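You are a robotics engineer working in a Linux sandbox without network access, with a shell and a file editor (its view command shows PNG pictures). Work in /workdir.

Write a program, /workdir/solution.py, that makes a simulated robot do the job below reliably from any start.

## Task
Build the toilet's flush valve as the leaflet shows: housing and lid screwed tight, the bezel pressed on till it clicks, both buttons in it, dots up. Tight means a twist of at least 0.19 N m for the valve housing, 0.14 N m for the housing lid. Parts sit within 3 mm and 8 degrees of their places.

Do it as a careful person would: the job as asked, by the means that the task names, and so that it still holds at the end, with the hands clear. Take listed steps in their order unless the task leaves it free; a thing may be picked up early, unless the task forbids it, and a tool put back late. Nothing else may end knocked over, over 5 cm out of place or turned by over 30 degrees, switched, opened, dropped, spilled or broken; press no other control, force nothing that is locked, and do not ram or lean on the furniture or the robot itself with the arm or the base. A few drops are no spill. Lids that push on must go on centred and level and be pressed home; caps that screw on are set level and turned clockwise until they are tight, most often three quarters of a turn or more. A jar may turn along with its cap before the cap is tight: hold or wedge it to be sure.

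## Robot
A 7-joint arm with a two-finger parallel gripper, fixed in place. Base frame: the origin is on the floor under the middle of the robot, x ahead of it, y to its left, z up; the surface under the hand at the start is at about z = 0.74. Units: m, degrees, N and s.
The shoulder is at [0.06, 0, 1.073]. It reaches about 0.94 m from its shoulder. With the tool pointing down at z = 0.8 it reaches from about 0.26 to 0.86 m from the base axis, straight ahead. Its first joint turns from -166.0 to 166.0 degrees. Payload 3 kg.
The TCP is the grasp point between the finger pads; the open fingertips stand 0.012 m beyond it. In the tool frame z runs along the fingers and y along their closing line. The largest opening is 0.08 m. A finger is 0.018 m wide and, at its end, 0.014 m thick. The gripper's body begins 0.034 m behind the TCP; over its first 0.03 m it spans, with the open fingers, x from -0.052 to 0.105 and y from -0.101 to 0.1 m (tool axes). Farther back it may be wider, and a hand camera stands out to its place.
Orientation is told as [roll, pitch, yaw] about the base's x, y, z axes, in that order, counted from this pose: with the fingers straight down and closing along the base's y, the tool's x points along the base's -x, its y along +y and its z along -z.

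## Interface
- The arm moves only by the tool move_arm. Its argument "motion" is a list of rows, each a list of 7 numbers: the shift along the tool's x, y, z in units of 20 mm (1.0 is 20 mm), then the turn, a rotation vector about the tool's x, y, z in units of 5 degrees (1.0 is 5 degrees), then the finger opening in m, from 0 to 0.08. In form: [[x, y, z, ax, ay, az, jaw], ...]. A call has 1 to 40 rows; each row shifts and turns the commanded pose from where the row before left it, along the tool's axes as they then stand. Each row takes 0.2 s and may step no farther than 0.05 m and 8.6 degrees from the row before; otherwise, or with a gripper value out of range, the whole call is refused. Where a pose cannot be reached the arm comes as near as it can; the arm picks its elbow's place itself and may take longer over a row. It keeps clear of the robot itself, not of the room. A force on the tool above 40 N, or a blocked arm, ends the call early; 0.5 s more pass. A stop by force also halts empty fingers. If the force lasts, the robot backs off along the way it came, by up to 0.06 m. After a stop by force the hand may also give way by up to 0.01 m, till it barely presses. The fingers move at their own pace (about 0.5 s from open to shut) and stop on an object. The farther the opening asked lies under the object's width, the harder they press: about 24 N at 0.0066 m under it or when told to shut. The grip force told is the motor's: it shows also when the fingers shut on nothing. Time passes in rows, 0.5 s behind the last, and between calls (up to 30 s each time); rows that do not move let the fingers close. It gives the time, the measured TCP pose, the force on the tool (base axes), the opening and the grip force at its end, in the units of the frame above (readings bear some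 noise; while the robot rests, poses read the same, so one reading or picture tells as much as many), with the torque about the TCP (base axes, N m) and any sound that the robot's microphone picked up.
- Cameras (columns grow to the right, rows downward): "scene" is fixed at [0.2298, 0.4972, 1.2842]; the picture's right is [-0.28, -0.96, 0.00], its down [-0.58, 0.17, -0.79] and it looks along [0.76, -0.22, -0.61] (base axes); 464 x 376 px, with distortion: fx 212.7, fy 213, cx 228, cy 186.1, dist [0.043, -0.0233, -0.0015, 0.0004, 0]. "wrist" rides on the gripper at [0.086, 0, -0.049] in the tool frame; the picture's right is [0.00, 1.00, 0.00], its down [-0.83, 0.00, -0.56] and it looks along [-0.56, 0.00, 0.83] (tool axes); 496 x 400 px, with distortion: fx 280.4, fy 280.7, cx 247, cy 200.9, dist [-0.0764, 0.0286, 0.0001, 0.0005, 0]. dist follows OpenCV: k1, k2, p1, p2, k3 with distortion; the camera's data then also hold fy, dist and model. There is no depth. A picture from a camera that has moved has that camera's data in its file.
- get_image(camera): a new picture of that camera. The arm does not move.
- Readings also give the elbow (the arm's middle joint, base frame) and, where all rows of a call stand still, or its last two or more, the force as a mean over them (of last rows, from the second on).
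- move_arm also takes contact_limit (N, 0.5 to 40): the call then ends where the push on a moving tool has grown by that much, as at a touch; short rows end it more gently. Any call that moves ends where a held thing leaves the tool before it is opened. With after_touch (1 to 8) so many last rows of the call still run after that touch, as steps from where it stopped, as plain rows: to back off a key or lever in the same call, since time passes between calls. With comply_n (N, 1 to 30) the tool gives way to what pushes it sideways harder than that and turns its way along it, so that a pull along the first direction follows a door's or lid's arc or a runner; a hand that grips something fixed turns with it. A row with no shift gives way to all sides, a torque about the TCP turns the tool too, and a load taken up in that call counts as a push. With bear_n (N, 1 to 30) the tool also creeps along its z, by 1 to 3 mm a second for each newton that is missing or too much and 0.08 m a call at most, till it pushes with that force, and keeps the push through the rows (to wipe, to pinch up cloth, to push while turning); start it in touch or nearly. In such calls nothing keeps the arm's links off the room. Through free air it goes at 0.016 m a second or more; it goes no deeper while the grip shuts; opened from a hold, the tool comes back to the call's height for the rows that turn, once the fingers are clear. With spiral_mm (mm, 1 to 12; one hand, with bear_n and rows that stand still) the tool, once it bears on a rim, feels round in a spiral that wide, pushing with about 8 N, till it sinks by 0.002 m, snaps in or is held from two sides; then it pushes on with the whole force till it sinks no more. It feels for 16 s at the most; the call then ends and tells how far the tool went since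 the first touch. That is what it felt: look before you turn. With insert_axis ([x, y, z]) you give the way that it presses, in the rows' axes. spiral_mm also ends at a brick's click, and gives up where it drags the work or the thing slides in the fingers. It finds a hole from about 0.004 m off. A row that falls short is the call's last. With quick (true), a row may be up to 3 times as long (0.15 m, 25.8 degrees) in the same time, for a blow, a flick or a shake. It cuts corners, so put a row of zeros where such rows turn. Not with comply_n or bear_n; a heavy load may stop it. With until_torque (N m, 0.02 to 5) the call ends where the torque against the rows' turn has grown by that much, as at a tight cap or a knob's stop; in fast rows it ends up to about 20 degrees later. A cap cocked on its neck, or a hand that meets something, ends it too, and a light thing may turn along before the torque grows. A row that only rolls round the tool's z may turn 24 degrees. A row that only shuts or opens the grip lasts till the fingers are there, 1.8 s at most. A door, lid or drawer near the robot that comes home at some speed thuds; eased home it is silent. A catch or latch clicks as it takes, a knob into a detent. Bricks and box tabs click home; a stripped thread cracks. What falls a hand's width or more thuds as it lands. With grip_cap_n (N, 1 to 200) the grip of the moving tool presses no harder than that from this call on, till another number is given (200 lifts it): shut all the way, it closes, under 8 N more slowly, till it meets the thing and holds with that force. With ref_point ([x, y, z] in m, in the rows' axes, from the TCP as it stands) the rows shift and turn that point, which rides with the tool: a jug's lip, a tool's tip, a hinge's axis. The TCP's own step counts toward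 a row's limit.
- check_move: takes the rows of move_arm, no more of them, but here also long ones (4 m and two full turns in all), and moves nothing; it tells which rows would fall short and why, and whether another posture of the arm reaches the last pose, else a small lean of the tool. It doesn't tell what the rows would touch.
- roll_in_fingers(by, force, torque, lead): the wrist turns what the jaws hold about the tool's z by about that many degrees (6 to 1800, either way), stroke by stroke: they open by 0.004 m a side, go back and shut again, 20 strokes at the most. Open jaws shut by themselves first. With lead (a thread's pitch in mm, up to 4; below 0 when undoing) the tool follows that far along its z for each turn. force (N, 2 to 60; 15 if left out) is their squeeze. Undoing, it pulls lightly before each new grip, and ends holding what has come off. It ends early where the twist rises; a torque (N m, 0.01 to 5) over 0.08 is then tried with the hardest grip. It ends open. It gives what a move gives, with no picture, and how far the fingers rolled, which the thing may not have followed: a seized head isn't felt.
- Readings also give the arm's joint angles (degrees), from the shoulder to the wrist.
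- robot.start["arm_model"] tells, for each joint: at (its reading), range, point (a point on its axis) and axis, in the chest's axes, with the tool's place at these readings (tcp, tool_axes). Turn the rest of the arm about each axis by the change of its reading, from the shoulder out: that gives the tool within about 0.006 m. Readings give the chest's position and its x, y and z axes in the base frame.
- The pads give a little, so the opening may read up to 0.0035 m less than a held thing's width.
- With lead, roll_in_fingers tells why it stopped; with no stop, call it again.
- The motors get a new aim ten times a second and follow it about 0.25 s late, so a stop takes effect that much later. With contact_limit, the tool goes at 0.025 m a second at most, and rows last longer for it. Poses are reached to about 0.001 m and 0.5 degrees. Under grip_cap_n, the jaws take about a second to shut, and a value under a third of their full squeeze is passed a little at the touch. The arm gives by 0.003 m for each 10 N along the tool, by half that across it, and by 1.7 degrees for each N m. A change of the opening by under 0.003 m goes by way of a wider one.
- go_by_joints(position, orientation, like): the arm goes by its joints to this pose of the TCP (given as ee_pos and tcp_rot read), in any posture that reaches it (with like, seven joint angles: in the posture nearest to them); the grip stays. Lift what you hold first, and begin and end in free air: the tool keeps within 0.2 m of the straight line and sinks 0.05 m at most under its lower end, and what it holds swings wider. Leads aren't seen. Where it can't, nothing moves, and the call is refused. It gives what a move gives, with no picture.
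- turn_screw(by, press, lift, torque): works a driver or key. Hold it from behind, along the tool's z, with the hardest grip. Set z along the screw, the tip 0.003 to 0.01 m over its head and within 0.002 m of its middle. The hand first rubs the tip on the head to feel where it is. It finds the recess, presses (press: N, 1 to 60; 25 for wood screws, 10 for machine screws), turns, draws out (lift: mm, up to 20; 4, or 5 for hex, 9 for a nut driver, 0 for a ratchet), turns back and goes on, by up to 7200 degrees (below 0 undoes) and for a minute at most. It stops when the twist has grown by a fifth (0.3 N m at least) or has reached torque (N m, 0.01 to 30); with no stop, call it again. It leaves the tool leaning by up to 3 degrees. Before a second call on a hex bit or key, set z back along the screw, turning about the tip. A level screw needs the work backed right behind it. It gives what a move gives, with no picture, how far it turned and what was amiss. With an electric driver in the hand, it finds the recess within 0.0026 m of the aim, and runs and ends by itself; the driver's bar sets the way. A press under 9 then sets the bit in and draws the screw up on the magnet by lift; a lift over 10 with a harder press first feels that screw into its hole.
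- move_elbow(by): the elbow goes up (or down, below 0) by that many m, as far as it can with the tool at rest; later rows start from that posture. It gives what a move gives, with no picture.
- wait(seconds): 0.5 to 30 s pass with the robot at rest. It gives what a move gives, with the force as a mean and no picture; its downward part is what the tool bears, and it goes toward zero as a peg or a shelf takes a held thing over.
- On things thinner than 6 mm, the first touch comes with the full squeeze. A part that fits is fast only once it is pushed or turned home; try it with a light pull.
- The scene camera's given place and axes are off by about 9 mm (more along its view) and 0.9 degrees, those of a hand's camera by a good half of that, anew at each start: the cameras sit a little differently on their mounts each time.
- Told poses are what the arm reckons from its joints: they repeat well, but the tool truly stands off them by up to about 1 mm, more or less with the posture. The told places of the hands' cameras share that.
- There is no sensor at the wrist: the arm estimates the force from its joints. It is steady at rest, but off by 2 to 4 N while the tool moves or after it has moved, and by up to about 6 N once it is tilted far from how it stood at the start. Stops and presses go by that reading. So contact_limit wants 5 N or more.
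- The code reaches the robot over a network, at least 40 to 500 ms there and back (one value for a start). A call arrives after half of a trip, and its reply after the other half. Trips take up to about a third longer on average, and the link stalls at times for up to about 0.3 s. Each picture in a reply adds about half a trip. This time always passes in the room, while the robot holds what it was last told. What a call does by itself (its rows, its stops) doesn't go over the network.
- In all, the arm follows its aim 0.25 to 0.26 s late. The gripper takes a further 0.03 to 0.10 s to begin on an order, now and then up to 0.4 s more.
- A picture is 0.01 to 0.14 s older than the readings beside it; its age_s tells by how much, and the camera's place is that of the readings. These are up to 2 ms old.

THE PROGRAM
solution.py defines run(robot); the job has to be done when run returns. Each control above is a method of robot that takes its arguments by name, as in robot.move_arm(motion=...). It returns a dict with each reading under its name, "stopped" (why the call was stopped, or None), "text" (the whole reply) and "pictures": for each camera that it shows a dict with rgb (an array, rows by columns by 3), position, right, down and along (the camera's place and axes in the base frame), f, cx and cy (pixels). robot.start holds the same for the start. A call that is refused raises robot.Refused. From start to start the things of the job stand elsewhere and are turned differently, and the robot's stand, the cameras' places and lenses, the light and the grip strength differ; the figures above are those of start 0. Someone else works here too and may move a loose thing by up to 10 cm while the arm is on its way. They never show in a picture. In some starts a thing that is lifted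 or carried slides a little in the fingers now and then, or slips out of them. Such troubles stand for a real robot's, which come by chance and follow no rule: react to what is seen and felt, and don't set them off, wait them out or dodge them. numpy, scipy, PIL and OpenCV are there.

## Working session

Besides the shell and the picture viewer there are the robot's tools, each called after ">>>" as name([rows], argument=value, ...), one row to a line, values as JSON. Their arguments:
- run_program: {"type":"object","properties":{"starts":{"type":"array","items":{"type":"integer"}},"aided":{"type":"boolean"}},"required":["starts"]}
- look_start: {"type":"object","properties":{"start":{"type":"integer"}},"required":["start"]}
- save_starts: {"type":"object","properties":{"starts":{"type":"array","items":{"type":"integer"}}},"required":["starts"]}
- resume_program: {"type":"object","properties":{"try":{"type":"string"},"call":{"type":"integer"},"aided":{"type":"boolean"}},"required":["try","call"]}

Start 0 reads:
t: 0.0
ee_pos: [0.5224, 0.0176, 1.0291]
tcp_rot: [0.0, 0.0, 0.1]
wrist_force: [0.0, 0.0, 0.0]
torque: [0.0, 0.0, 0.0]
finger_gap: 0.0799
grasp_force: 0.1
joint angles: [2.2, -11.6, -0.1, 138.2, 0.0, 53.3, 2.1]
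elbow: [0.077, 0.0009, 1.3991]
chest position: [-0.0001, 0.0002, 1.0732]
chest axes: [[1.0, 0.0004, 0.0], [-0.0004, 1.0, 0.0], [0.0, 0.0, 1.0]]
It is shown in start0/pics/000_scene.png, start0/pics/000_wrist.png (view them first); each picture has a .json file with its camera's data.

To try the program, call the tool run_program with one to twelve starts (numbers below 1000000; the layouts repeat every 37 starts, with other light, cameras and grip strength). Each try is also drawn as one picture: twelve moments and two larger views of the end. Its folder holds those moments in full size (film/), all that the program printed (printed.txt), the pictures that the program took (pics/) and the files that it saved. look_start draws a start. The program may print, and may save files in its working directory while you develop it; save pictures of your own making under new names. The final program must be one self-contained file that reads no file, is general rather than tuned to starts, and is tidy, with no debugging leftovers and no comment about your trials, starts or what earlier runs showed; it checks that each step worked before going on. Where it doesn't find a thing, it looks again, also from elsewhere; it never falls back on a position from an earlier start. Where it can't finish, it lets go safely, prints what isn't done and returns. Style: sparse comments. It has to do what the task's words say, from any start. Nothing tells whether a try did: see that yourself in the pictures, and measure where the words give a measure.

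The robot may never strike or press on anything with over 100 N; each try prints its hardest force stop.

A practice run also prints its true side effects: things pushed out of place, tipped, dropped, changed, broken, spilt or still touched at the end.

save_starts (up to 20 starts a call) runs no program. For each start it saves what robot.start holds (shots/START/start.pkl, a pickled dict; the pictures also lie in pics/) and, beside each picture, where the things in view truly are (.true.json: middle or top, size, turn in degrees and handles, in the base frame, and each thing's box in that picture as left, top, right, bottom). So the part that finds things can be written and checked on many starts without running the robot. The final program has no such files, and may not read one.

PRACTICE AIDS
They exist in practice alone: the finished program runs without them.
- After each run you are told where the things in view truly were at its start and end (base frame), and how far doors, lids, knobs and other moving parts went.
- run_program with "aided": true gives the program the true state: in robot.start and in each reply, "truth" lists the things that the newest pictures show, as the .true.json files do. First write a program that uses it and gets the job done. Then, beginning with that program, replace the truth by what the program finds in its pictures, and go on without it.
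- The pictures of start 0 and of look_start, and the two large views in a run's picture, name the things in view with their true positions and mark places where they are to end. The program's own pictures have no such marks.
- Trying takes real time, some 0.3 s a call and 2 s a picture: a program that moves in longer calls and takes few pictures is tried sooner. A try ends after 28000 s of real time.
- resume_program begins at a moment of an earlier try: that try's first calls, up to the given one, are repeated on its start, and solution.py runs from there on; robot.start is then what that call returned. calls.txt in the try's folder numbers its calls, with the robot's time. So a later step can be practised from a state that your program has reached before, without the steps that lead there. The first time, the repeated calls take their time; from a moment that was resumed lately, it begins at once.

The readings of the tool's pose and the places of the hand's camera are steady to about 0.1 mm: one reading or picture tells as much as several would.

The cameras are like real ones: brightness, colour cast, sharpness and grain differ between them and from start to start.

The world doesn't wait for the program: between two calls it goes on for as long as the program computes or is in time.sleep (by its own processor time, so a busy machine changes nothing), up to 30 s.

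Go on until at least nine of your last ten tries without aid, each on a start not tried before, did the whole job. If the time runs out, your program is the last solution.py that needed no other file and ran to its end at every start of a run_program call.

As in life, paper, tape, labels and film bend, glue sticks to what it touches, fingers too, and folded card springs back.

```bash
cd /workdir; ls -laR . | head -50; cat start0/pics/*.json; nproc; free -g; python3 -c "import numpy, scipy, cv2, PIL; print(numpy.__version__, scipy.__version__, cv2.__version__, PIL.__version__)"
```

```text
.:
total 16
drwxr-xr-x  4 agent agent 4096 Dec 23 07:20 .
drwxr-xr-x 22 root  root  4096 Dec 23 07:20 ..
drwxr-xr-x  2 agent agent 4096 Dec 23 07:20 pics
drwxr-xr-x  3 agent agent 4096 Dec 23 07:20 start0

./pics:
total 8
drwxr-xr-x 2 agent agent 4096 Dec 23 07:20 .
drwxr-xr-x 4 agent agent 4096 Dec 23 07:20 ..

./start0:
total 12
drwxr-xr-x 3 agent agent 4096 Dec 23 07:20 .
drwxr-xr-x 4 agent agent 4096 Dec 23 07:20 ..
drwxr-xr-x 2 agent agent 4096 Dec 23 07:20 pics

./start0/pics:
total 540
drwxr-xr-x 2 agent agent   4096 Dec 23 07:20 .
drwxr-xr-x 3 agent agent   4096 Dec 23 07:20 ..
-rw-r--r-- 1 agent agent    276 Jan  1  1970 000_scene.json
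-rw-r--r-- 1 agent agent 241031 Jan  1  1970 000_scene.png
-rw-r--r-- 1 agent agent    273 Jan  1  1970 000_wrist.json
-rw-r--r-- 1 agent agent 293383 Jan  1  1970 000_wrist.png
{"position": [0.2298, 0.4972, 1.2842], "right": [-0.2793, -0.9602, 0.0], "down": [-0.5826, 0.1695, -0.7949], "along": [0.7632, -0.222, -0.6068], "f": 212.7, "cx": 228.0, "cy": 186.1, "fy": 213.0, "dist": [0.043, -0.0233, -0.0015, 0.0004, 0], "model": "radial", "age_s": 0.049}{"position": [0.4356, 0.0172, 1.0785], "right": [-0.0007, 1.0, 0.0005], "down": [0.8273, 0.0003, 0.5617], "along": [0.5617, 0.0008, -0.8273], "f": 280.4, "cx": 247.0, "cy": 200.9, "fy": 280.7, "dist": [-0.0764, 0.0286, 0.0001, 0.0005, 0], "model": "radial", "age_s": 0.019}2
               total        used        free      shared  buff/cache   available
Mem:               3           0           3           0           0           3
Swap:              0           0           0
2.3.5 1.16.1 4.12.0 12.3.0
```

View /workdir/start0/pics/000_scene.png

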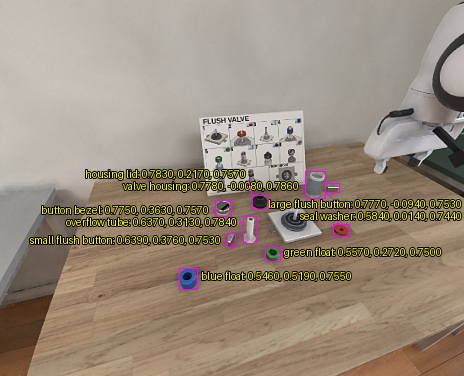

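View /workdir/start0/pics/000_wrist.png

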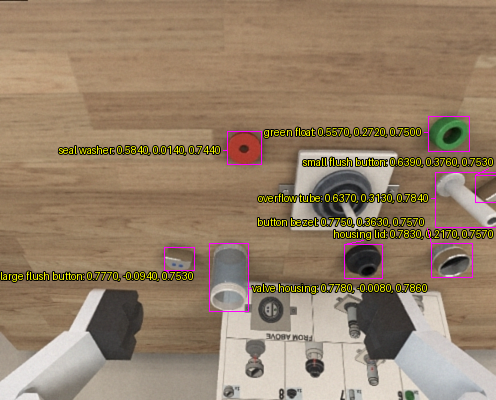

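>>> save_starts(starts=[0,1,2,3,4,5,6,7,8,9,10,11,12,13,14,15,16,17,18,19])

```text
shots/0: start.pkl, pics/000_scene.true.json, pics/000_wrist.true.json
shots/1: start.pkl, pics/000_scene.true.json, pics/000_wrist.true.json
shots/2: start.pkl, pics/000_scene.true.json, pics/000_wrist.true.json
shots/3: start.pkl, pics/000_scene.true.json, pics/000_wrist.true.json
shots/4: start.pkl, pics/000_scene.true.json, pics/000_wrist.true.json
shots/5: start.pkl, pics/000_scene.true.json, pics/000_wrist.true.json
shots/6: start.pkl, pics/000_scene.true.json, pics/000_wrist.true.json
shots/7: start.pkl, pics/000_scene.true.json, pics/000_wrist.true.json
shots/8: start.pkl, pics/000_scene.true.json, pics/000_wrist.true.json
shots/9: start.pkl, pics/000_scene.true.json, pics/000_wrist.true.json
shots/10: start.pkl, pics/000_scene.true.json, pics/000_wrist.true.json
shots/11: start.pkl, pics/000_scene.true.json, pics/000_wrist.true.json
shots/12: start.pkl, pics/000_scene.true.json, pics/000_wrist.true.json
shots/13: start.pkl, pics/000_scene.true.json, pics/000_wrist.true.json
shots/14: start.pkl, pics/000_scene.true.json, pics/000_wrist.true.json
shots/15: start.pkl, pics/000_scene.true.json, pics/000_wrist.true.json
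shots/16: start.pkl, pics/000_scene.true.json, pics/000_wrist.true.json
shots/17: start.pkl, pics/000_scene.true.json, pics/000_wrist.true.json
shots/18: start.pkl, pics/000_scene.true.json, pics/000_wrist.true.json
shots/19: start.pkl, pics/000_scene.true.json, pics/000_wrist.true.json
```

>>> look_start(start=1)

```text
t: 0.0
ee_pos: [0.4363, 0.212, 1.0707]
tcp_rot: [0.0, 0.0, 0.1]
wrist_force: [0.0, 0.0, 0.0]
torque: [0.0, 0.0, 0.0]
finger_gap: 0.08
grasp_force: 0.0
joint angles: [27.6, -19.9, 1.7, 139.9, 0.7, 60.0, 28.8]
elbow: [0.0321, -0.0122, 1.3981]
chest position: [-0.0, 0.0, 1.073]
chest axes: [[1.0, 0.0004, 0.0], [-0.0004, 1.0, 0.0], [0.0, 0.0, 1.0]]
pictures: runs/002_start1/pics/000_scene.png, runs/002_start1/pics/000_wrist.png
```

```bash
cd /workdir; ls -R shots/0 runs; cat shots/0/pics/000_scene.true.json; echo; cat shots/0/pics/000_wrist.true.json; python3 -c "
import pickle
d=pickle.load(open('shots/0/start.pkl','rb'))
for k,v in d.items():
    if k=='pictures':
        for c,p in v.items():
            print(c,{a:(b.shape if a=='rgb' else b) for a,b in p.items()})
    else: print(k,v)
"
```

```text
runs:
002_start1

runs/002_start1:
pics

runs/002_start1/pics:
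000_scene.json
000_scene.png
000_wrist.json
000_wrist.png

shots/0:
pics
start.pkl

shots/0/pics:
000_scene.json
000_scene.png
000_scene.true.json
000_wrist.json
000_wrist.png
000_wrist.true.json
{"time_s": 0.0, "things": [{"name": "seal washer", "centre": [0.584, 0.014, 0.744], "size": [0.043, 0.043, 0.008], "yaw": 7.0, "tilt": 0, "foot_top_z": [0.74, 0.748], "box": [333, 224, 349, 236]}, {"name": "overflow tube", "centre": [0.637, 0.313, 0.784], "size": [0.04, 0.04, 0.088], "yaw": -166.0, "tilt": 0, "foot_top_z": [0.74, 0.828], "box": [243, 216, 256, 243]}, {"name": "blue float", "centre": [0.546, 0.519, 0.755], "size": [0.043, 0.043, 0.03], "yaw": -157.0, "tilt": 0, "foot_top_z": [0.74, 0.77], "box": [179, 268, 197, 289]}, {"name": "green float", "centre": [0.557, 0.272, 0.75], "size": [0.039, 0.039, 0.02], "yaw": -138.0, "tilt": 0, "foot_top_z": [0.74, 0.76], "box": [265, 247, 280, 261]}, {"name": "large flush button", "centre": [0.777, -0.094, 0.753], "size": [0.025, 0.042, 0.026], "yaw": -15.0, "tilt": 0, "foot_top_z": [0.74, 0.766], "box": [325, 183, 339, 192]}, {"name": "small flush button", "centre": [0.639, 0.376, 0.753], "size": [0.015, 0.037, 0.026], "yaw": -132.0, "tilt": 0, "foot_top_z": [0.74, 0.766], "box": [227, 233, 235, 247]}, {"name": "valve housing", "centre": [0.778, -0.008, 0.786], "size": [0.056, 0.056, 0.092], "yaw": 154.0, "tilt": 0, "foot_top_z": [0.74, 0.832], "box": [305, 171, 325, 198]}, {"name": "housing lid", "centre": [0.783, 0.217, 0.757], "size": [0.059, 0.059, 0.034], "yaw": 145.0, "tilt": 0, "foot_top_z": [0.74, 0.774], "box": [252, 195, 268, 209]}, {"name": "button bezel", "centre": [0.775, 0.363, 0.757], "size": [0.054, 0.054, 0.034], "yaw": 35.0, "tilt": 0, "foot_top_z": [0.74, 0.774], "box": [215, 200, 231, 216]}]}
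{"time_s": 0.0, "things": [{"name": "seal washer", "centre": [0.584, 0.014, 0.744], "size": [0.043, 0.043, 0.008], "yaw": 7.0, "tilt": 0, "foot_top_z": [0.74, 0.748], "box": [227, 131, 261, 164]}, {"name": "overflow tube", "centre": [0.637, 0.313, 0.784], "size": [0.04, 0.04, 0.088], "yaw": -166.0, "tilt": 0, "foot_top_z": [0.74, 0.828], "box": [435, 172, 501, 227]}, {"name": "blue float", "centre": [0.546, 0.519, 0.755], "size": [0.043, 0.043, 0.03], "yaw": -157.0, "tilt": 0, "foot_top_z": [0.74, 0.77]}, {"name": "green float", "centre": [0.557, 0.272, 0.75], "size": [0.039, 0.039, 0.02], "yaw": -138.0, "tilt": 0, "foot_top_z": [0.74, 0.76], "box": [428, 116, 469, 151]}, {"name": "large flush button", "centre": [0.777, -0.094, 0.753], "size": [0.025, 0.042, 0.026], "yaw": -15.0, "tilt": 0, "foot_top_z": [0.74, 0.766], "box": [164, 247, 194, 270]}, {"name": "small flush button", "centre": [0.639, 0.376, 0.753], "size": [0.015, 0.037, 0.026], "yaw": -132.0, "tilt": 0, "foot_top_z": [0.74, 0.766], "box": [475, 175, 502, 202]}, {"name": "valve housing", "centre": [0.778, -0.008, 0.786], "size": [0.056, 0.056, 0.092], "yaw": 154.0, "tilt": 0, "foot_top_z": [0.74, 0.832], "box": [209, 243, 248, 311]}, {"name": "housing lid", "centre": [0.783, 0.217, 0.757], "size": [0.059, 0.059, 0.034], "yaw": 145.0, "tilt": 0, "foot_top_z": [0.74, 0.774], "box": [344, 244, 382, 278]}, {"name": "button bezel", "centre": [0.775, 0.363, 0.757], "size": [0.054, 0.054, 0.034], "yaw": 35.0, "tilt": 0, "foot_top_z": [0.74, 0.774], "box": [431, 243, 472, 277]}]}stopped None
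text t: 0.0
ee_pos: [0.5224, 0.0176, 1.0291]
tcp_rot: [0.0, 0.0, 0.1]
wrist_force: [0.0, 0.0, 0.0]
torque: [0.0, 0.0, 0.0]
finger_gap: 0.0799
grasp_force: 0.1
joint angles: [2.2, -11.6, -0.1, 138.2, 0.0, 53.3, 2.1]
elbow: [0.077, 0.0009, 1.3991]
chest position: [-0.0001, 0.0002, 1.0732]
chest axes: [[1.0, 0.0004, 0.0], [-0.0004, 1.0, 0.0], [0.0, 0.0, 1.0]]
t 0.0
ee_pos [0.5224, 0.0176, 1.0291]
tcp_rot [0.0, 0.0, 0.1]
wrist_force [0.0, 0.0, 0.0]
torque [0.0, 0.0, 0.0]
finger_gap 0.0799
grasp_force 0.1
joint angles [2.2, -11.6, -0.1, 138.2, 0.0, 53.3, 2.1]
elbow [0.077, 0.0009, 1.3991]
chest position [-0.0001, 0.0002, 1.0732]
chest axes [[1.0, 0.0004, 0.0], [-0.0004, 1.0, 0.0], [0.0, 0.0, 1.0]]
scene {'position': array([0.2298, 0.4972, 1.2842]), 'right': array([-0.2793, -0.9602,  0.    ]), 'down': array([-0.5826,  0.1695, -0.7949]), 'along': array([ 0.7632, -0.222 , -0.6068]), 'f': 212.7, 'cx': 228.0, 'cy': 186.1, 'fy': 213.0, 'dist': array([ 0.043 , -0.0233, -0.0015,  0.0004,  0.    ]), 'model': 'radial', 'age_s': 0.049, 'rgb': (376, 464, 3)}
wrist {'position': array([0.4356, 0.0172, 1.0785]), 'right': array([-7.e-04,  1.e+00,  5.e-04]), 'down': array([8.273e-01, 3.000e-04, 5.617e-01]), 'along': array([ 5.617e-01,  8.000e-04, -8.273e-01]), 'f': 280.4, 'cx': 247.0, 'cy': 200.9, 'fy': 280.7, 'dist': array([-0.0764,  0.0286,  0.0001,  0.0005,  0.    ]), 'model': 'radial', 'age_s': 0.019, 'rgb': (400, 496, 3)}
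arm_model {'at': [2.18, -11.6, -0.06, 138.24, -0.04, 53.34, 2.1], 'range': [[-164.0, 164.0], [-99.0, 99.0], [-164.0, 164.0], [6.0, 174.0], [-164.0, 164.0], [-33.0, 179.0], [-209.0, 119.0]], 'point': [[0.06, 0.0, 0.0], [0.06, 0.0, 0.0], [-0.0035, -0.0024, 0.3096], [0.0773, 0.0006, 0.3261], [0.4344, 0.0139, 0.1632], [0.4344, 0.0139, 0.1632], [0.5224, 0.0171, 0.0562]], 'axis': [[0.0, 0.0, 1.0], [-0.038, 0.9993, 0.0], [-0.2009, -0.0076, 0.9796], [-0.0371, 0.9993, 0.0002], [0.8018, 0.0299, -0.5968], [-0.0375, 0.9993, -0.0004], [0.0003, -0.0004, -1.0]], 'slides': [False, False, False, False, False, False, False], 'tcp': [0.5224, 0.0171, -0.0438], 'tool_axes': [[-1.0, -0.0008, -0.0003], [-0.0008, 1.0, -0.0004], [0.0003, -0.0004, -1.0]]}
```

View /workdir/runs/002_start1/pics/000_scene.png

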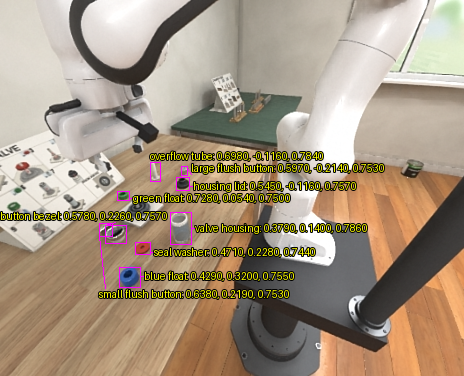

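View /workdir/runs/002_start1/pics/000_wrist.png

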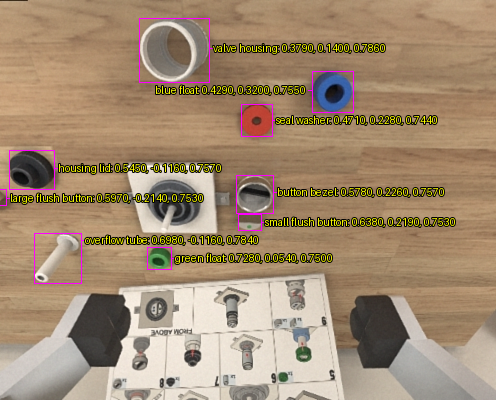

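>>> save_starts(starts=[20,21,22,23,24,25,26,27,28,29,30,31,32,33,34,35,36])

```text
shots/20: start.pkl, pics/000_scene.true.json, pics/000_wrist.true.json
shots/21: start.pkl, pics/000_scene.true.json, pics/000_wrist.true.json
shots/22: start.pkl, pics/000_scene.true.json, pics/000_wrist.true.json
shots/23: start.pkl, pics/000_scene.true.json, pics/000_wrist.true.json
shots/24: start.pkl, pics/000_scene.true.json, pics/000_wrist.true.json
shots/25: start.pkl, pics/000_scene.true.json, pics/000_wrist.true.json
shots/26: start.pkl, pics/000_scene.true.json, pics/000_wrist.true.json
shots/27: start.pkl, pics/000_scene.true.json, pics/000_wrist.true.json
shots/28: start.pkl, pics/000_scene.true.json, pics/000_wrist.true.json
shots/29: start.pkl, pics/000_scene.true.json, pics/000_wrist.true.json
shots/30: start.pkl, pics/000_scene.true.json, pics/000_wrist.true.json
shots/31: start.pkl, pics/000_scene.true.json, pics/000_wrist.true.json
shots/32: start.pkl, pics/000_scene.true.json, pics/000_wrist.true.json
shots/33: start.pkl, pics/000_scene.true.json, pics/000_wrist.true.json
shots/34: start.pkl, pics/000_scene.true.json, pics/000_wrist.true.json
shots/35: start.pkl, pics/000_scene.true.json, pics/000_wrist.true.json
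shots/36: start.pkl, pics/000_scene.true.json, pics/000_wrist.true.json
```

```bash
cd /workdir; mkdir -p dev view; cat > dev/sheet.py <<'E'
import pickle,sys,json,numpy as np,cv2
def load(s): return pickle.load(open(f'/workdir/shots/{s}/start.pkl','rb'))
for cam in ('scene','wrist'):
  for k in range(0,20,12):
    ims=[]
    for s in range(k,k+12):
        try: d=load(s)
        except Exception: ims.append(np.zeros((400,500,3),np.uint8)); continue
        im=np.zeros((400,500,3),np.uint8); r=d['pictures'][cam]['rgb'][:400,:500]; im[:r.shape[0],:r.shape[1]]=r
        cv2.putText(im,str(s),(5,20),0,0.7,(255,255,0),2); ims.append(im)
    sh=np.vstack([np.hstack(ims[i:i+4]) for i in range(0,12,4)])
    cv2.imwrite(f'/workdir/view/{cam}_{k}.png',sh[...,::-1])
for s in range(20):
    d=load(s)
    print(s,d['ee_pos'],d['tcp_rot'],d['chest position'],[ (c,p['rgb'].shape,p['f'],np.round(p['position'],2).tolist(),p['model']) for c,p in d['pictures'].items()])
E
python3 dev/sheet.py
```

```text
0 [0.5224, 0.0176, 1.0291] [0.0, 0.0, 0.1] [-0.0001, 0.0002, 1.0732] [('scene', (376, 464, 3), 212.7, [0.23, 0.5, 1.28], 'radial'), ('wrist', (400, 496, 3), 280.4, [0.44, 0.02, 1.08], 'radial')]
1 [0.4363, 0.212, 1.0707] [0.0, 0.0, 0.1] [-0.0, 0.0, 1.073] [('scene', (376, 464, 3), 197.8, [0.05, 0.49, 1.28], 'radial'), ('wrist', (400, 496, 3), 280.4, [0.35, 0.21, 1.12], 'radial')]
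2 [0.4444, -0.1389, 1.0552] [0.0, 0.0, 0.1] [0.0001, -0.0001, 1.0729] [('scene', (376, 464, 3), 190.0, [0.4, 0.49, 1.44], 'radial'), ('wrist', (400, 496, 3), 280.4, [0.36, -0.14, 1.1], 'radial')]
3 [0.4081, 0.1644, 1.0564] [0.0, 0.0, 0.0] [-0.0, -0.0, 1.0729] [('scene', (376, 464, 3), 195.7, [0.06, -0.65, 1.44], 'radial'), ('wrist', (400, 496, 3), 280.4, [0.32, 0.16, 1.11], 'radial')]
4 [0.4734, 0.1076, 1.0316] [0.1, -0.1, -0.2] [-0.0, -0.0001, 1.0731] [('scene', (376, 464, 3), 237.4, [0.23, 0.5, 1.28], 'radial'), ('wrist', (400, 496, 3), 280.4, [0.39, 0.11, 1.08], 'radial')]
5 [0.3888, 0.0701, 1.0785] [0.0, -0.2, 0.1] [0.0001, -0.0001, 1.0729] [('scene', (376, 464, 3), 208.1, [0.06, 0.49, 1.44], 'radial'), ('wrist', (400, 496, 3), 280.4, [0.3, 0.07, 1.13], 'radial')]
6 [0.4021, 0.1332, 1.0371] [0.0, 0.0, 0.0] [-0.0001, -0.0001, 1.073] [('scene', (376, 464, 3), 200.1, [0.22, -0.49, 1.28], 'radial'), ('wrist', (400, 496, 3), 280.4, [0.32, 0.13, 1.09], 'radial')]
7 [0.2338, 0.4501, 1.0454] [0.0, 0.0, 0.0] [-0.0001, -0.0001, 1.0729] [('scene', (376, 464, 3), 192.8, [0.4, -0.64, 1.44], 'radial'), ('wrist', (400, 496, 3), 280.4, [0.15, 0.45, 1.09], 'radial')]
8 [0.3628, -0.1292, 1.0457] [0.0, 0.0, -0.1] [0.0, -0.0, 1.0729] [('scene', (376, 464, 3), 193.7, [0.23, 0.49, 1.28], 'radial'), ('wrist', (400, 496, 3), 280.4, [0.28, -0.13, 1.09], 'radial')]
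9 [0.3237, 0.3614, 1.1069] [0.0, 0.0, -0.1] [-0.0, 0.0001, 1.073] [('scene', (376, 464, 3), 200.8, [0.05, -0.64, 1.44], 'radial'), ('wrist', (400, 496, 3), 280.4, [0.24, 0.36, 1.16], 'radial')]
10 [0.4449, -0.1002, 1.0926] [0.0, 0.0, 0.1] [0.0001, -0.0, 1.073] [('scene', (376, 464, 3), 203.9, [0.23, 0.64, 1.44], 'radial'), ('wrist', (400, 496, 3), 280.4, [0.36, -0.1, 1.14], 'radial')]
11 [0.4587, -0.1577, 1.0319] [-0.1, 0.0, 0.2] [0.0001, -0.0001, 1.0729] [('scene', (376, 464, 3), 201.6, [0.06, 0.49, 1.29], 'radial'), ('wrist', (400, 496, 3), 280.4, [0.37, -0.16, 1.08], 'radial')]
12 [0.4167, 0.0036, 1.0911] [0.0, 0.0, 0.0] [0.0, -0.0001, 1.0729] [('scene', (376, 464, 3), 194.5, [0.06, -0.64, 1.45], 'radial'), ('wrist', (400, 496, 3), 280.4, [0.33, 0.0, 1.14], 'radial')]
13 [0.258, 0.4779, 1.0238] [0.0, -0.1, 0.0] [0.0, 0.0, 1.073] [('scene', (376, 464, 3), 209.0, [0.23, -0.64, 1.45], 'radial'), ('wrist', (400, 496, 3), 280.4, [0.17, 0.48, 1.07], 'radial')]
14 [0.4221, 0.0093, 1.1177] [0.0, 0.0, 0.0] [0.0, -0.0, 1.0729] [('scene', (376, 464, 3), 231.0, [0.06, -0.49, 1.44], 'radial'), ('wrist', (400, 496, 3), 280.4, [0.34, 0.01, 1.17], 'radial')]
15 [0.4026, 0.2363, 1.06] [0.0, 0.0, 0.0] [-0.0002, -0.0001, 1.0731] [('scene', (376, 464, 3), 240.6, [0.22, 0.65, 1.44], 'radial'), ('wrist', (400, 496, 3), 280.4, [0.32, 0.24, 1.11], 'radial')]
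16 [0.4627, -0.0229, 1.0434] [0.0, 0.1, 0.0] [0.0, 0.0003, 1.0729] [('scene', (376, 464, 3), 203.4, [0.23, 0.65, 1.44], 'radial'), ('wrist', (400, 496, 3), 280.4, [0.38, -0.02, 1.09], 'radial')]
17 [0.3104, 0.4252, 1.0328] [0.0, 0.0, 0.0] [-0.0001, 0.0, 1.0731] [('scene', (376, 464, 3), 222.1, [0.4, -0.49, 1.44], 'radial'), ('wrist', (400, 496, 3), 280.4, [0.22, 0.43, 1.08], 'radial')]
18 [0.2005, 0.4202, 1.0834] [0.1, 0.0, 0.0] [0.0, -0.0001, 1.0728] [('scene', (376, 464, 3), 214.1, [0.4, 0.64, 1.44], 'radial'), ('wrist', (400, 496, 3), 280.4, [0.11, 0.42, 1.13], 'radial')]
19 [0.3901, -0.053, 1.1024] [0.0, 0.0, 0.1] [-0.0001, 0.0, 1.073] [('scene', (376, 464, 3), 200.2, [0.23, 0.64, 1.29], 'radial'), ('wrist', (400, 496, 3), 280.4, [0.3, -0.05, 1.15], 'radial')]
```

View /workdir/view/scene_0.png

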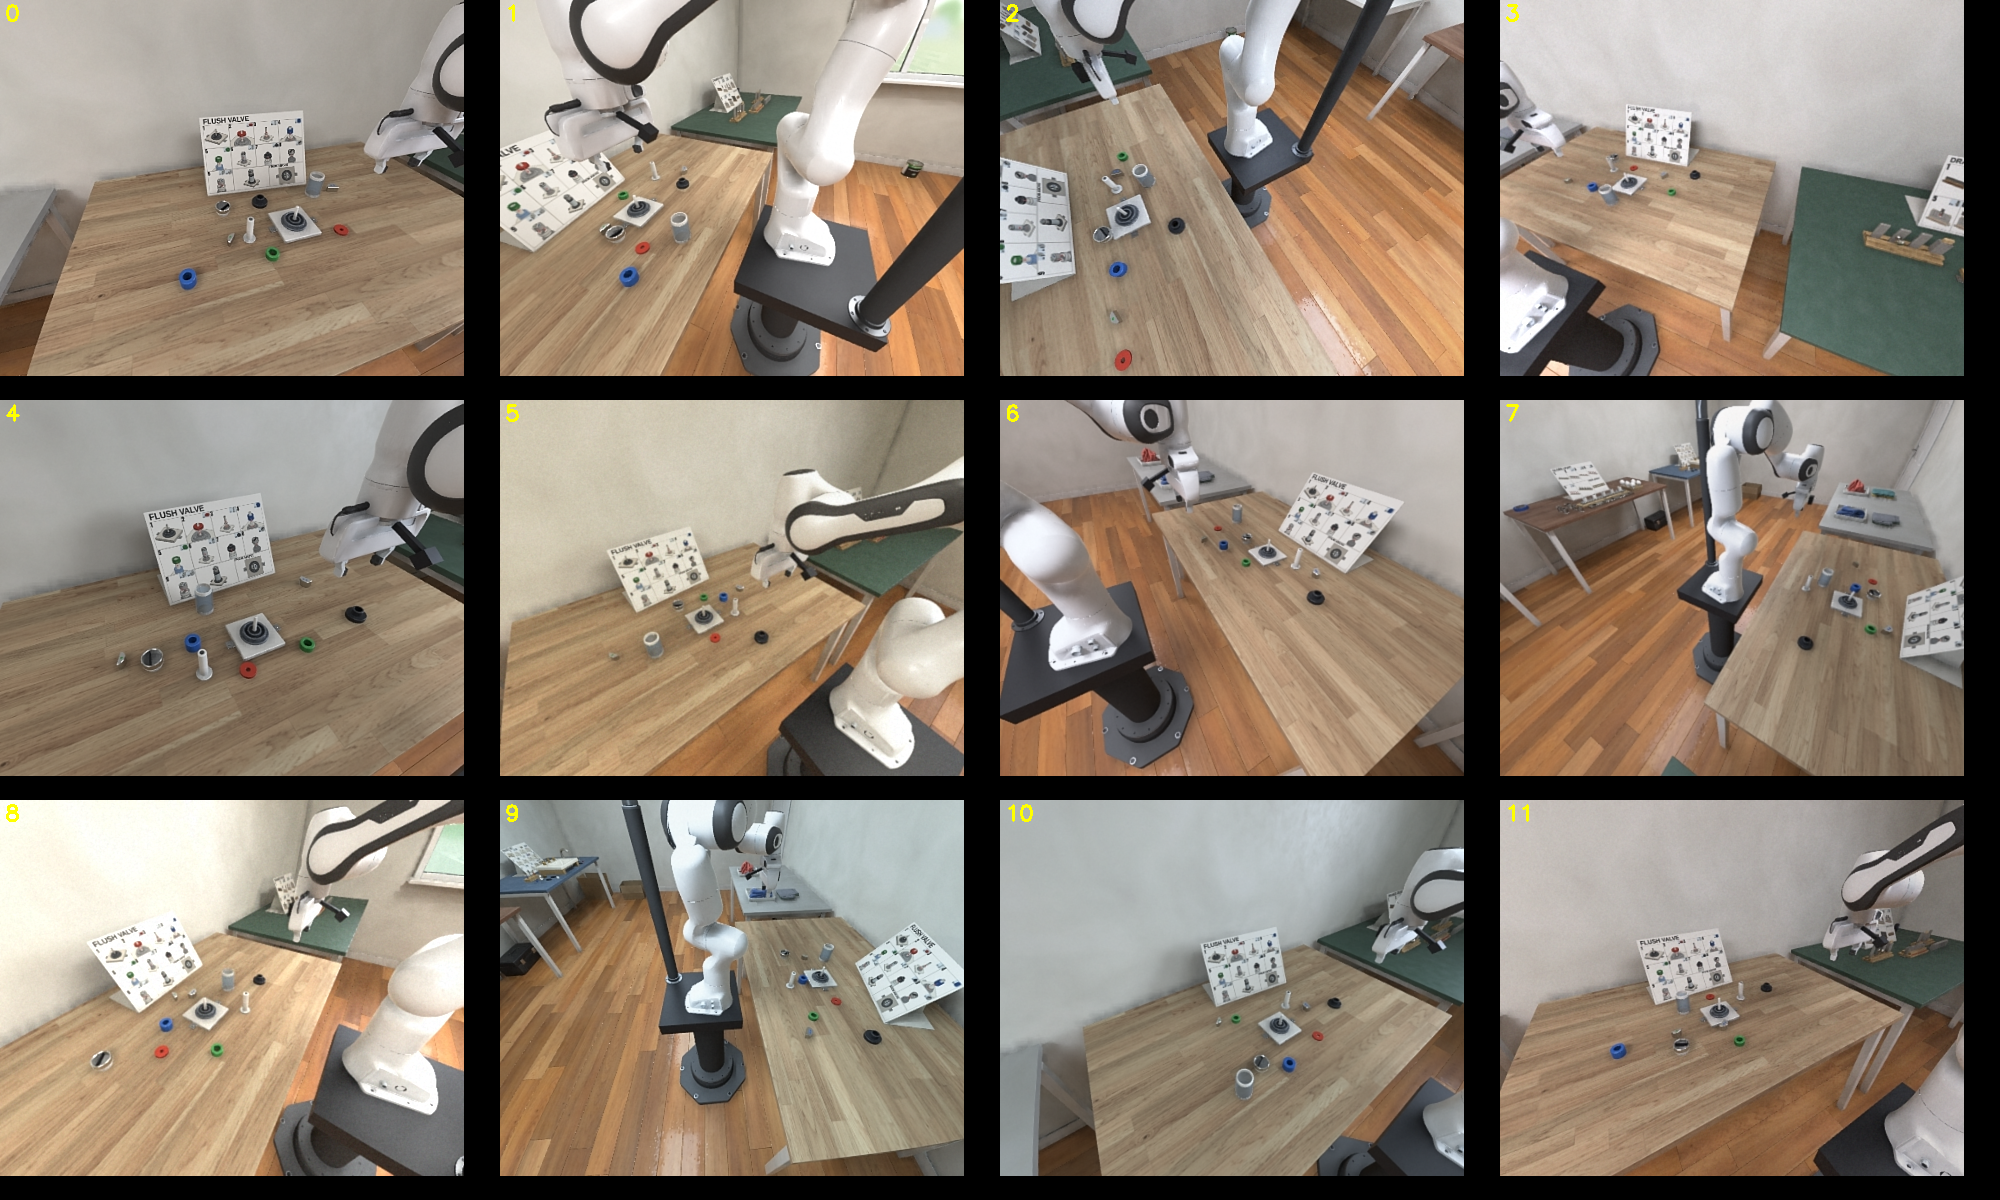

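View /workdir/view/wrist_0.png

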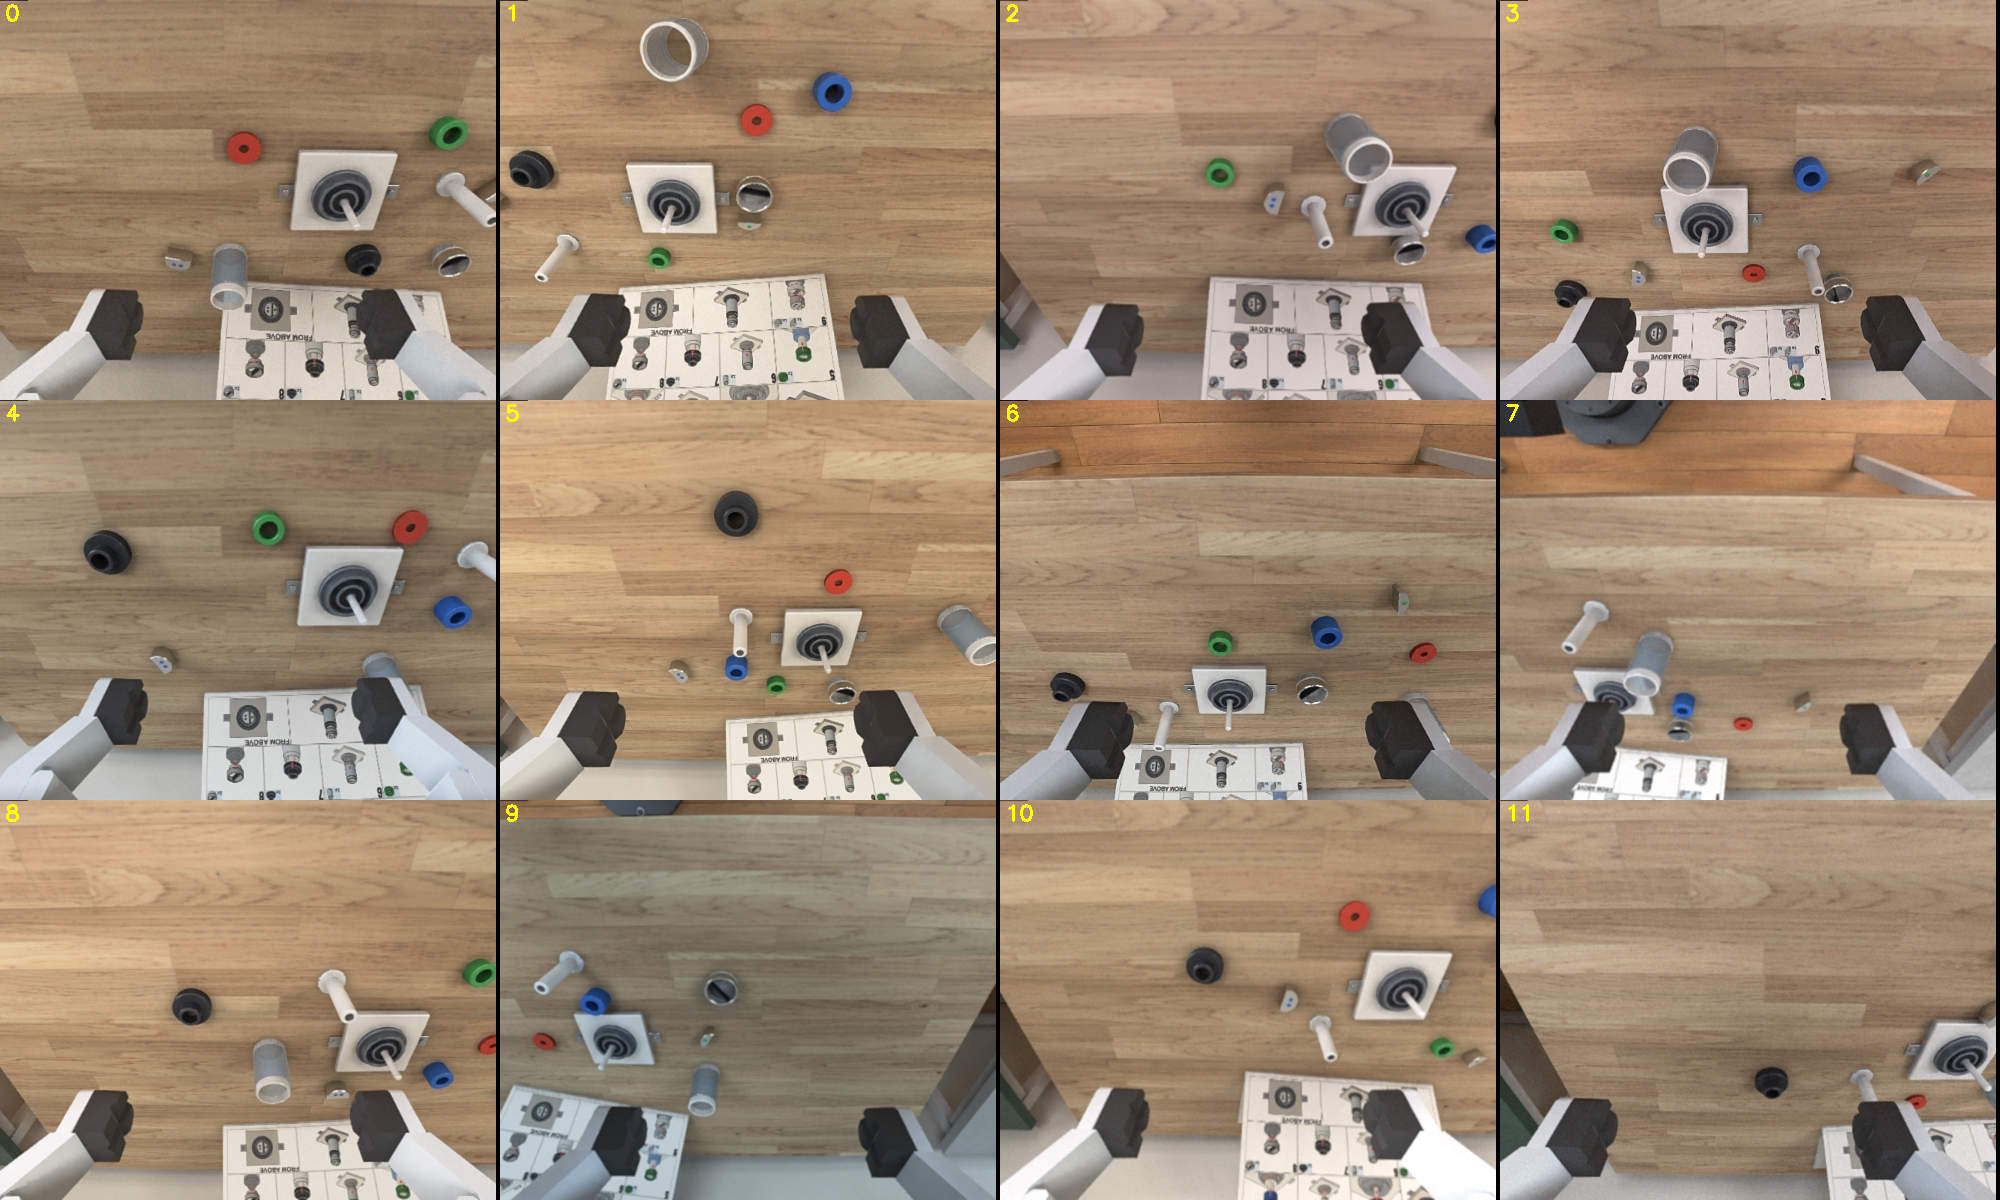

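```bash
cd /workdir; cat > dev/lay.py <<'E'
import json,pickle,numpy as np
names=set()
for s in range(37):
    T={}
    for c in ('scene','wrist'):
        for t in json.load(open(f'shots/{s}/pics/000_{c}.true.json'))['things']: T[t['name']]=t
    names|=set(T)
    d=pickle.load(open(f'shots/{s}/start.pkl','rb'))
    print(s,len(T),np.round(d['ee_pos'][:2],2),' '.join(f"{n.split()[0][:3]}{n.split()[-1][:3]}({t['centre'][0]:.2f},{t['centre'][1]:.2f})" for n,t in sorted(T.items())), {t['foot_top_z'][0] for t in T.values()},{t['tilt'] for t in T.values()})
print(names)
import collections
S=collections.defaultdict(set)
for s in range(37):
    for c in ('scene','wrist'):
        for t in json.load(open(f'shots/{s}/pics/000_{c}.true.json'))['things']: S[t['name']].add(tuple(t['size']))
for k,v in S.items(): print(k,v)
E
python3 dev/lay.py
```

```text
0 9 [0.52 0.02] bluflo(0.55,0.52) butbez(0.78,0.36) greflo(0.56,0.27) houlid(0.78,0.22) larbut(0.78,-0.09) ovetub(0.64,0.31) seawas(0.58,0.01) smabut(0.64,0.38) valhou(0.78,-0.01) {0.74} {0}
1 9 [0.44 0.21] bluflo(0.43,0.32) butbez(0.58,0.23) greflo(0.73,0.05) houlid(0.55,-0.12) larbut(0.60,-0.21) ovetub(0.70,-0.12) seawas(0.47,0.23) smabut(0.64,0.22) valhou(0.38,0.14) {0.74} {0}
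2 9 [ 0.44 -0.14] bluflo(0.67,0.27) butbez(0.69,0.14) greflo(0.55,-0.18) houlid(0.46,0.22) larbut(0.59,-0.10) ovetub(0.61,-0.04) seawas(0.72,0.50) smabut(0.71,0.40) valhou(0.49,-0.01) {0.74} {0}
3 9 [0.41 0.16] bluflo(0.51,0.25) butbez(0.75,0.33) greflo(0.62,-0.14) houlid(0.78,-0.19) larbut(0.72,-0.03) ovetub(0.67,0.27) seawas(0.72,0.17) smabut(0.51,0.42) valhou(0.47,0.10) {0.74} {0}
4 9 [0.47 0.11] bluflo(0.64,0.42) butbez(0.62,0.53) greflo(0.51,0.13) houlid(0.54,-0.08) larbut(0.74,-0.03) ovetub(0.55,0.42) seawas(0.51,0.32) smabut(0.66,0.60) valhou(0.76,0.34) {0.74} {0}
5 9 [0.39 0.07] bluflo(0.71,0.05) butbez(0.78,0.26) greflo(0.77,0.13) houlid(0.42,0.06) larbut(0.73,-0.06) ovetub(0.60,0.06) seawas(0.53,0.22) smabut(0.67,0.57) valhou(0.61,0.44) {0.74} {0}
6 9 [0.4  0.13] bluflo(0.60,0.25) butbez(0.73,0.25) greflo(0.63,0.09) houlid(0.74,-0.21) larbut(0.84,-0.11) ovetub(0.81,-0.03) seawas(0.66,0.43) smabut(0.54,0.35) valhou(0.80,0.46) {0.74} {0}
7 9 [0.23 0.45] bluflo(0.63,0.33) butbez(0.70,0.32) greflo(0.70,0.08) houlid(0.47,-0.12) larbut(0.76,0.10) ovetub(0.40,0.22) seawas(0.71,0.45) smabut(0.62,0.57) valhou(0.47,0.30) {0.74} {0}
8 9 [ 0.36 -0.13] bluflo(0.68,0.23) butbez(0.72,0.43) greflo(0.46,0.21) houlid(0.52,-0.21) larbut(0.71,0.05) ovetub(0.48,-0.00) seawas(0.61,0.31) smabut(0.77,0.10) valhou(0.62,-0.09) {0.74} {0}
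9 9 [0.32 0.36] bluflo(0.51,0.09) butbez(0.47,0.32) greflo(0.47,-0.14) houlid(0.66,-0.26) larbut(0.42,-0.22) ovetub(0.43,0.06) seawas(0.61,-0.06) smabut(0.58,0.28) valhou(0.70,0.27) {0.74} {0}
10 9 [ 0.44 -0.1 ] bluflo(0.45,0.25) butbez(0.51,0.33) greflo(0.74,0.28) houlid(0.56,-0.17) larbut(0.62,-0.04) ovetub(0.68,0.03) seawas(0.48,0.05) smabut(0.76,0.35) valhou(0.47,0.43) {0.74} {0}
11 9 [ 0.46 -0.16] bluflo(0.67,0.59) butbez(0.58,0.40) greflo(0.52,0.21) houlid(0.77,-0.11) larbut(0.61,0.22) ovetub(0.77,0.05) seawas(0.84,0.18) smabut(0.66,0.40) valhou(0.80,0.33) {0.74} {0}
12 9 [0.42 0.  ] bluflo(0.71,0.27) butbez(0.70,0.55) greflo(0.61,-0.03) houlid(0.66,-0.14) larbut(0.82,0.13) ovetub(0.74,-0.06) seawas(0.52,0.14) smabut(0.61,0.13) valhou(0.82,0.21) {0.74} {0}
13 9 [0.26 0.48] bluflo(0.44,0.44) butbez(0.71,0.47) greflo(0.58,0.03) houlid(0.64,-0.11) larbut(0.49,-0.11) ovetub(0.73,0.26) seawas(0.45,0.25) smabut(0.50,0.52) valhou(0.63,0.38) {0.74} {0}
14 9 [0.42 0.01] bluflo(0.54,0.17) butbez(0.53,0.25) greflo(0.76,-0.15) houlid(0.49,0.05) larbut(0.44,-0.05) ovetub(0.73,-0.08) seawas(0.65,0.51) smabut(0.75,0.18) valhou(0.68,0.42) {0.74} {0}
15 9 [0.4  0.24] bluflo(0.33,0.49) butbez(0.21,0.54) greflo(0.58,0.28) houlid(0.46,0.41) larbut(0.62,0.41) ovetub(0.52,0.50) seawas(0.61,0.58) smabut(0.45,0.73) valhou(0.33,0.83) {0.74} {0}
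16 9 [ 0.46 -0.02] bluflo(0.82,0.35) butbez(0.55,0.33) greflo(0.82,0.18) houlid(0.68,-0.14) larbut(0.82,0.01) ovetub(0.70,0.33) seawas(0.71,0.03) smabut(0.67,0.40) valhou(0.82,0.25) {0.74} {0}
17 9 [0.31 0.43] bluflo(0.53,0.36) butbez(0.71,0.54) greflo(0.60,0.02) houlid(0.69,0.34) larbut(0.79,0.00) ovetub(0.51,-0.06) seawas(0.68,0.07) smabut(0.77,0.35) valhou(0.61,0.47) {0.74} {0}
18 9 [0.2  0.42] bluflo(0.69,0.37) butbez(0.57,0.65) greflo(0.73,0.27) houlid(0.79,-0.05) larbut(0.55,0.16) ovetub(0.56,-0.05) seawas(0.67,0.09) smabut(0.62,0.38) valhou(0.44,0.18) {0.74} {0}
19 9 [ 0.39 -0.05] bluflo(0.57,0.18) butbez(0.73,0.48) greflo(0.57,-0.14) houlid(0.73,0.00) larbut(0.75,-0.08) ovetub(0.65,-0.15) seawas(0.67,0.35) smabut(0.71,0.14) valhou(0.52,0.29) {0.74} {0}
20 9 [ 0.46 -0.07] bluflo(0.63,0.40) butbez(0.40,0.39) greflo(0.48,0.12) houlid(0.51,-0.07) larbut(0.73,0.20) ovetub(0.62,0.07) seawas(0.50,0.32) smabut(0.47,0.19) valhou(0.71,0.37) {0.74} {0}
21 9 [0.39 0.37] bluflo(0.60,0.29) butbez(0.72,0.43) greflo(0.69,-0.26) houlid(0.69,-0.11) larbut(0.60,-0.07) ovetub(0.48,0.16) seawas(0.46,0.25) smabut(0.77,0.08) valhou(0.70,0.32) {0.74} {0}
22 9 [0.48 0.09] bluflo(0.81,0.35) butbez(0.72,0.36) greflo(0.65,0.00) houlid(0.49,-0.05) larbut(0.83,0.09) ovetub(0.68,-0.10) seawas(0.46,0.36) smabut(0.77,0.45) valhou(0.51,0.25) {0.74} {0}
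23 9 [0.44 0.33] bluflo(0.62,0.33) butbez(0.83,0.42) greflo(0.67,-0.15) houlid(0.62,0.03) larbut(0.46,0.16) ovetub(0.58,-0.14) seawas(0.47,0.23) smabut(0.57,0.52) valhou(0.59,0.60) {0.74} {0}
24 9 [0.3  0.45] bluflo(0.59,0.30) butbez(0.57,0.06) greflo(0.73,-0.23) houlid(0.77,-0.09) larbut(0.57,-0.15) ovetub(0.53,-0.01) seawas(0.91,0.20) smabut(0.54,0.18) valhou(0.64,0.41) {0.74} {0}
25 9 [ 0.41 -0.19] bluflo(0.57,0.15) butbez(0.82,0.10) greflo(0.51,-0.28) houlid(0.72,-0.15) larbut(0.51,-0.43) ovetub(0.67,0.06) seawas(0.67,0.16) smabut(0.59,0.26) valhou(0.53,0.04) {0.74} {0}
26 9 [0.39 0.29] bluflo(0.73,0.20) butbez(0.45,0.19) greflo(0.67,-0.10) houlid(0.57,-0.04) larbut(0.80,-0.20) ovetub(0.60,-0.28) seawas(0.58,0.45) smabut(0.58,0.28) valhou(0.81,0.44) {0.74} {0}
27 9 [0.43 0.23] bluflo(0.71,0.06) butbez(0.75,0.28) greflo(0.57,-0.22) houlid(0.70,-0.21) larbut(0.72,-0.02) ovetub(0.45,-0.15) seawas(0.53,0.32) smabut(0.37,0.12) valhou(0.49,0.40) {0.74} {0}
28 9 [ 0.39 -0.29] bluflo(0.72,0.23) butbez(0.74,0.10) greflo(0.40,0.03) houlid(0.39,-0.11) larbut(0.75,0.01) ovetub(0.60,-0.24) seawas(0.65,-0.10) smabut(0.44,0.36) valhou(0.47,0.13) {0.74} {0}
29 9 [ 0.46 -0.08] bluflo(0.47,0.39) butbez(0.68,0.31) greflo(0.70,-0.04) houlid(0.46,-0.08) larbut(0.63,-0.03) ovetub(0.44,0.24) seawas(0.49,0.06) smabut(0.70,0.61) valhou(0.68,0.48) {0.74} {0}
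30 9 [ 0.24 -0.5 ] bluflo(0.71,-0.06) butbez(0.85,-0.17) greflo(0.41,-0.37) houlid(0.64,-0.52) larbut(0.35,-0.56) ovetub(0.74,-0.35) seawas(0.66,-0.14) smabut(0.85,-0.36) valhou(0.55,-0.24) {0.74} {0}
31 9 [0.46 0.03] bluflo(0.56,0.34) butbez(0.58,0.47) greflo(0.64,0.06) houlid(0.46,0.05) larbut(0.56,0.07) ovetub(0.70,0.17) seawas(0.77,0.33) smabut(0.70,0.28) valhou(0.46,0.18) {0.74} {0}
32 9 [0.31 0.46] bluflo(0.56,0.24) butbez(0.62,0.36) greflo(0.43,-0.09) houlid(0.46,0.13) larbut(0.59,-0.25) ovetub(0.56,-0.05) seawas(0.44,0.30) smabut(0.60,0.51) valhou(0.71,0.29) {0.74} {0}
33 9 [0.39 0.28] bluflo(0.58,0.37) butbez(0.78,0.40) greflo(0.72,0.09) houlid(0.48,0.21) larbut(0.48,0.12) ovetub(0.69,0.42) seawas(0.50,0.59) smabut(0.75,0.54) valhou(0.59,0.46) {0.74} {0}
34 9 [ 0.42 -0.01] bluflo(0.56,0.24) butbez(0.71,0.32) greflo(0.81,0.06) houlid(0.57,-0.11) larbut(0.84,-0.02) ovetub(0.83,0.21) seawas(0.78,-0.01) smabut(0.80,0.37) valhou(0.55,0.12) {0.74} {0}
35 9 [0.34 0.41] bluflo(0.69,0.28) butbez(0.59,0.27) greflo(0.82,0.04) houlid(0.90,-0.23) larbut(0.70,-0.19) ovetub(0.53,-0.11) seawas(0.55,0.07) smabut(0.77,0.21) valhou(0.84,0.16) {0.74} {0}
36 9 [0.3  0.38] bluflo(0.56,0.48) butbez(0.58,0.56) greflo(0.51,-0.05) houlid(0.61,0.35) larbut(0.48,0.22) ovetub(0.60,0.01) seawas(0.73,0.33) smabut(0.70,0.58) valhou(0.69,-0.03) {0.74} {0}
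{'button bezel', 'small flush button', 'housing lid', 'seal washer', 'overflow tube', 'blue float', 'green float', 'large flush button', 'valve housing'}
seal washer {(0.043, 0.043, 0.008)}
overflow tube {(0.04, 0.04, 0.088)}
blue float {(0.043, 0.043, 0.03)}
green float {(0.039, 0.039, 0.02)}
large flush button {(0.025, 0.042, 0.026)}
small flush button {(0.015, 0.037, 0.026)}
valve housing {(0.056, 0.056, 0.092)}
housing lid {(0.059, 0.059, 0.034)}
button bezel {(0.054, 0.054, 0.034)}
```

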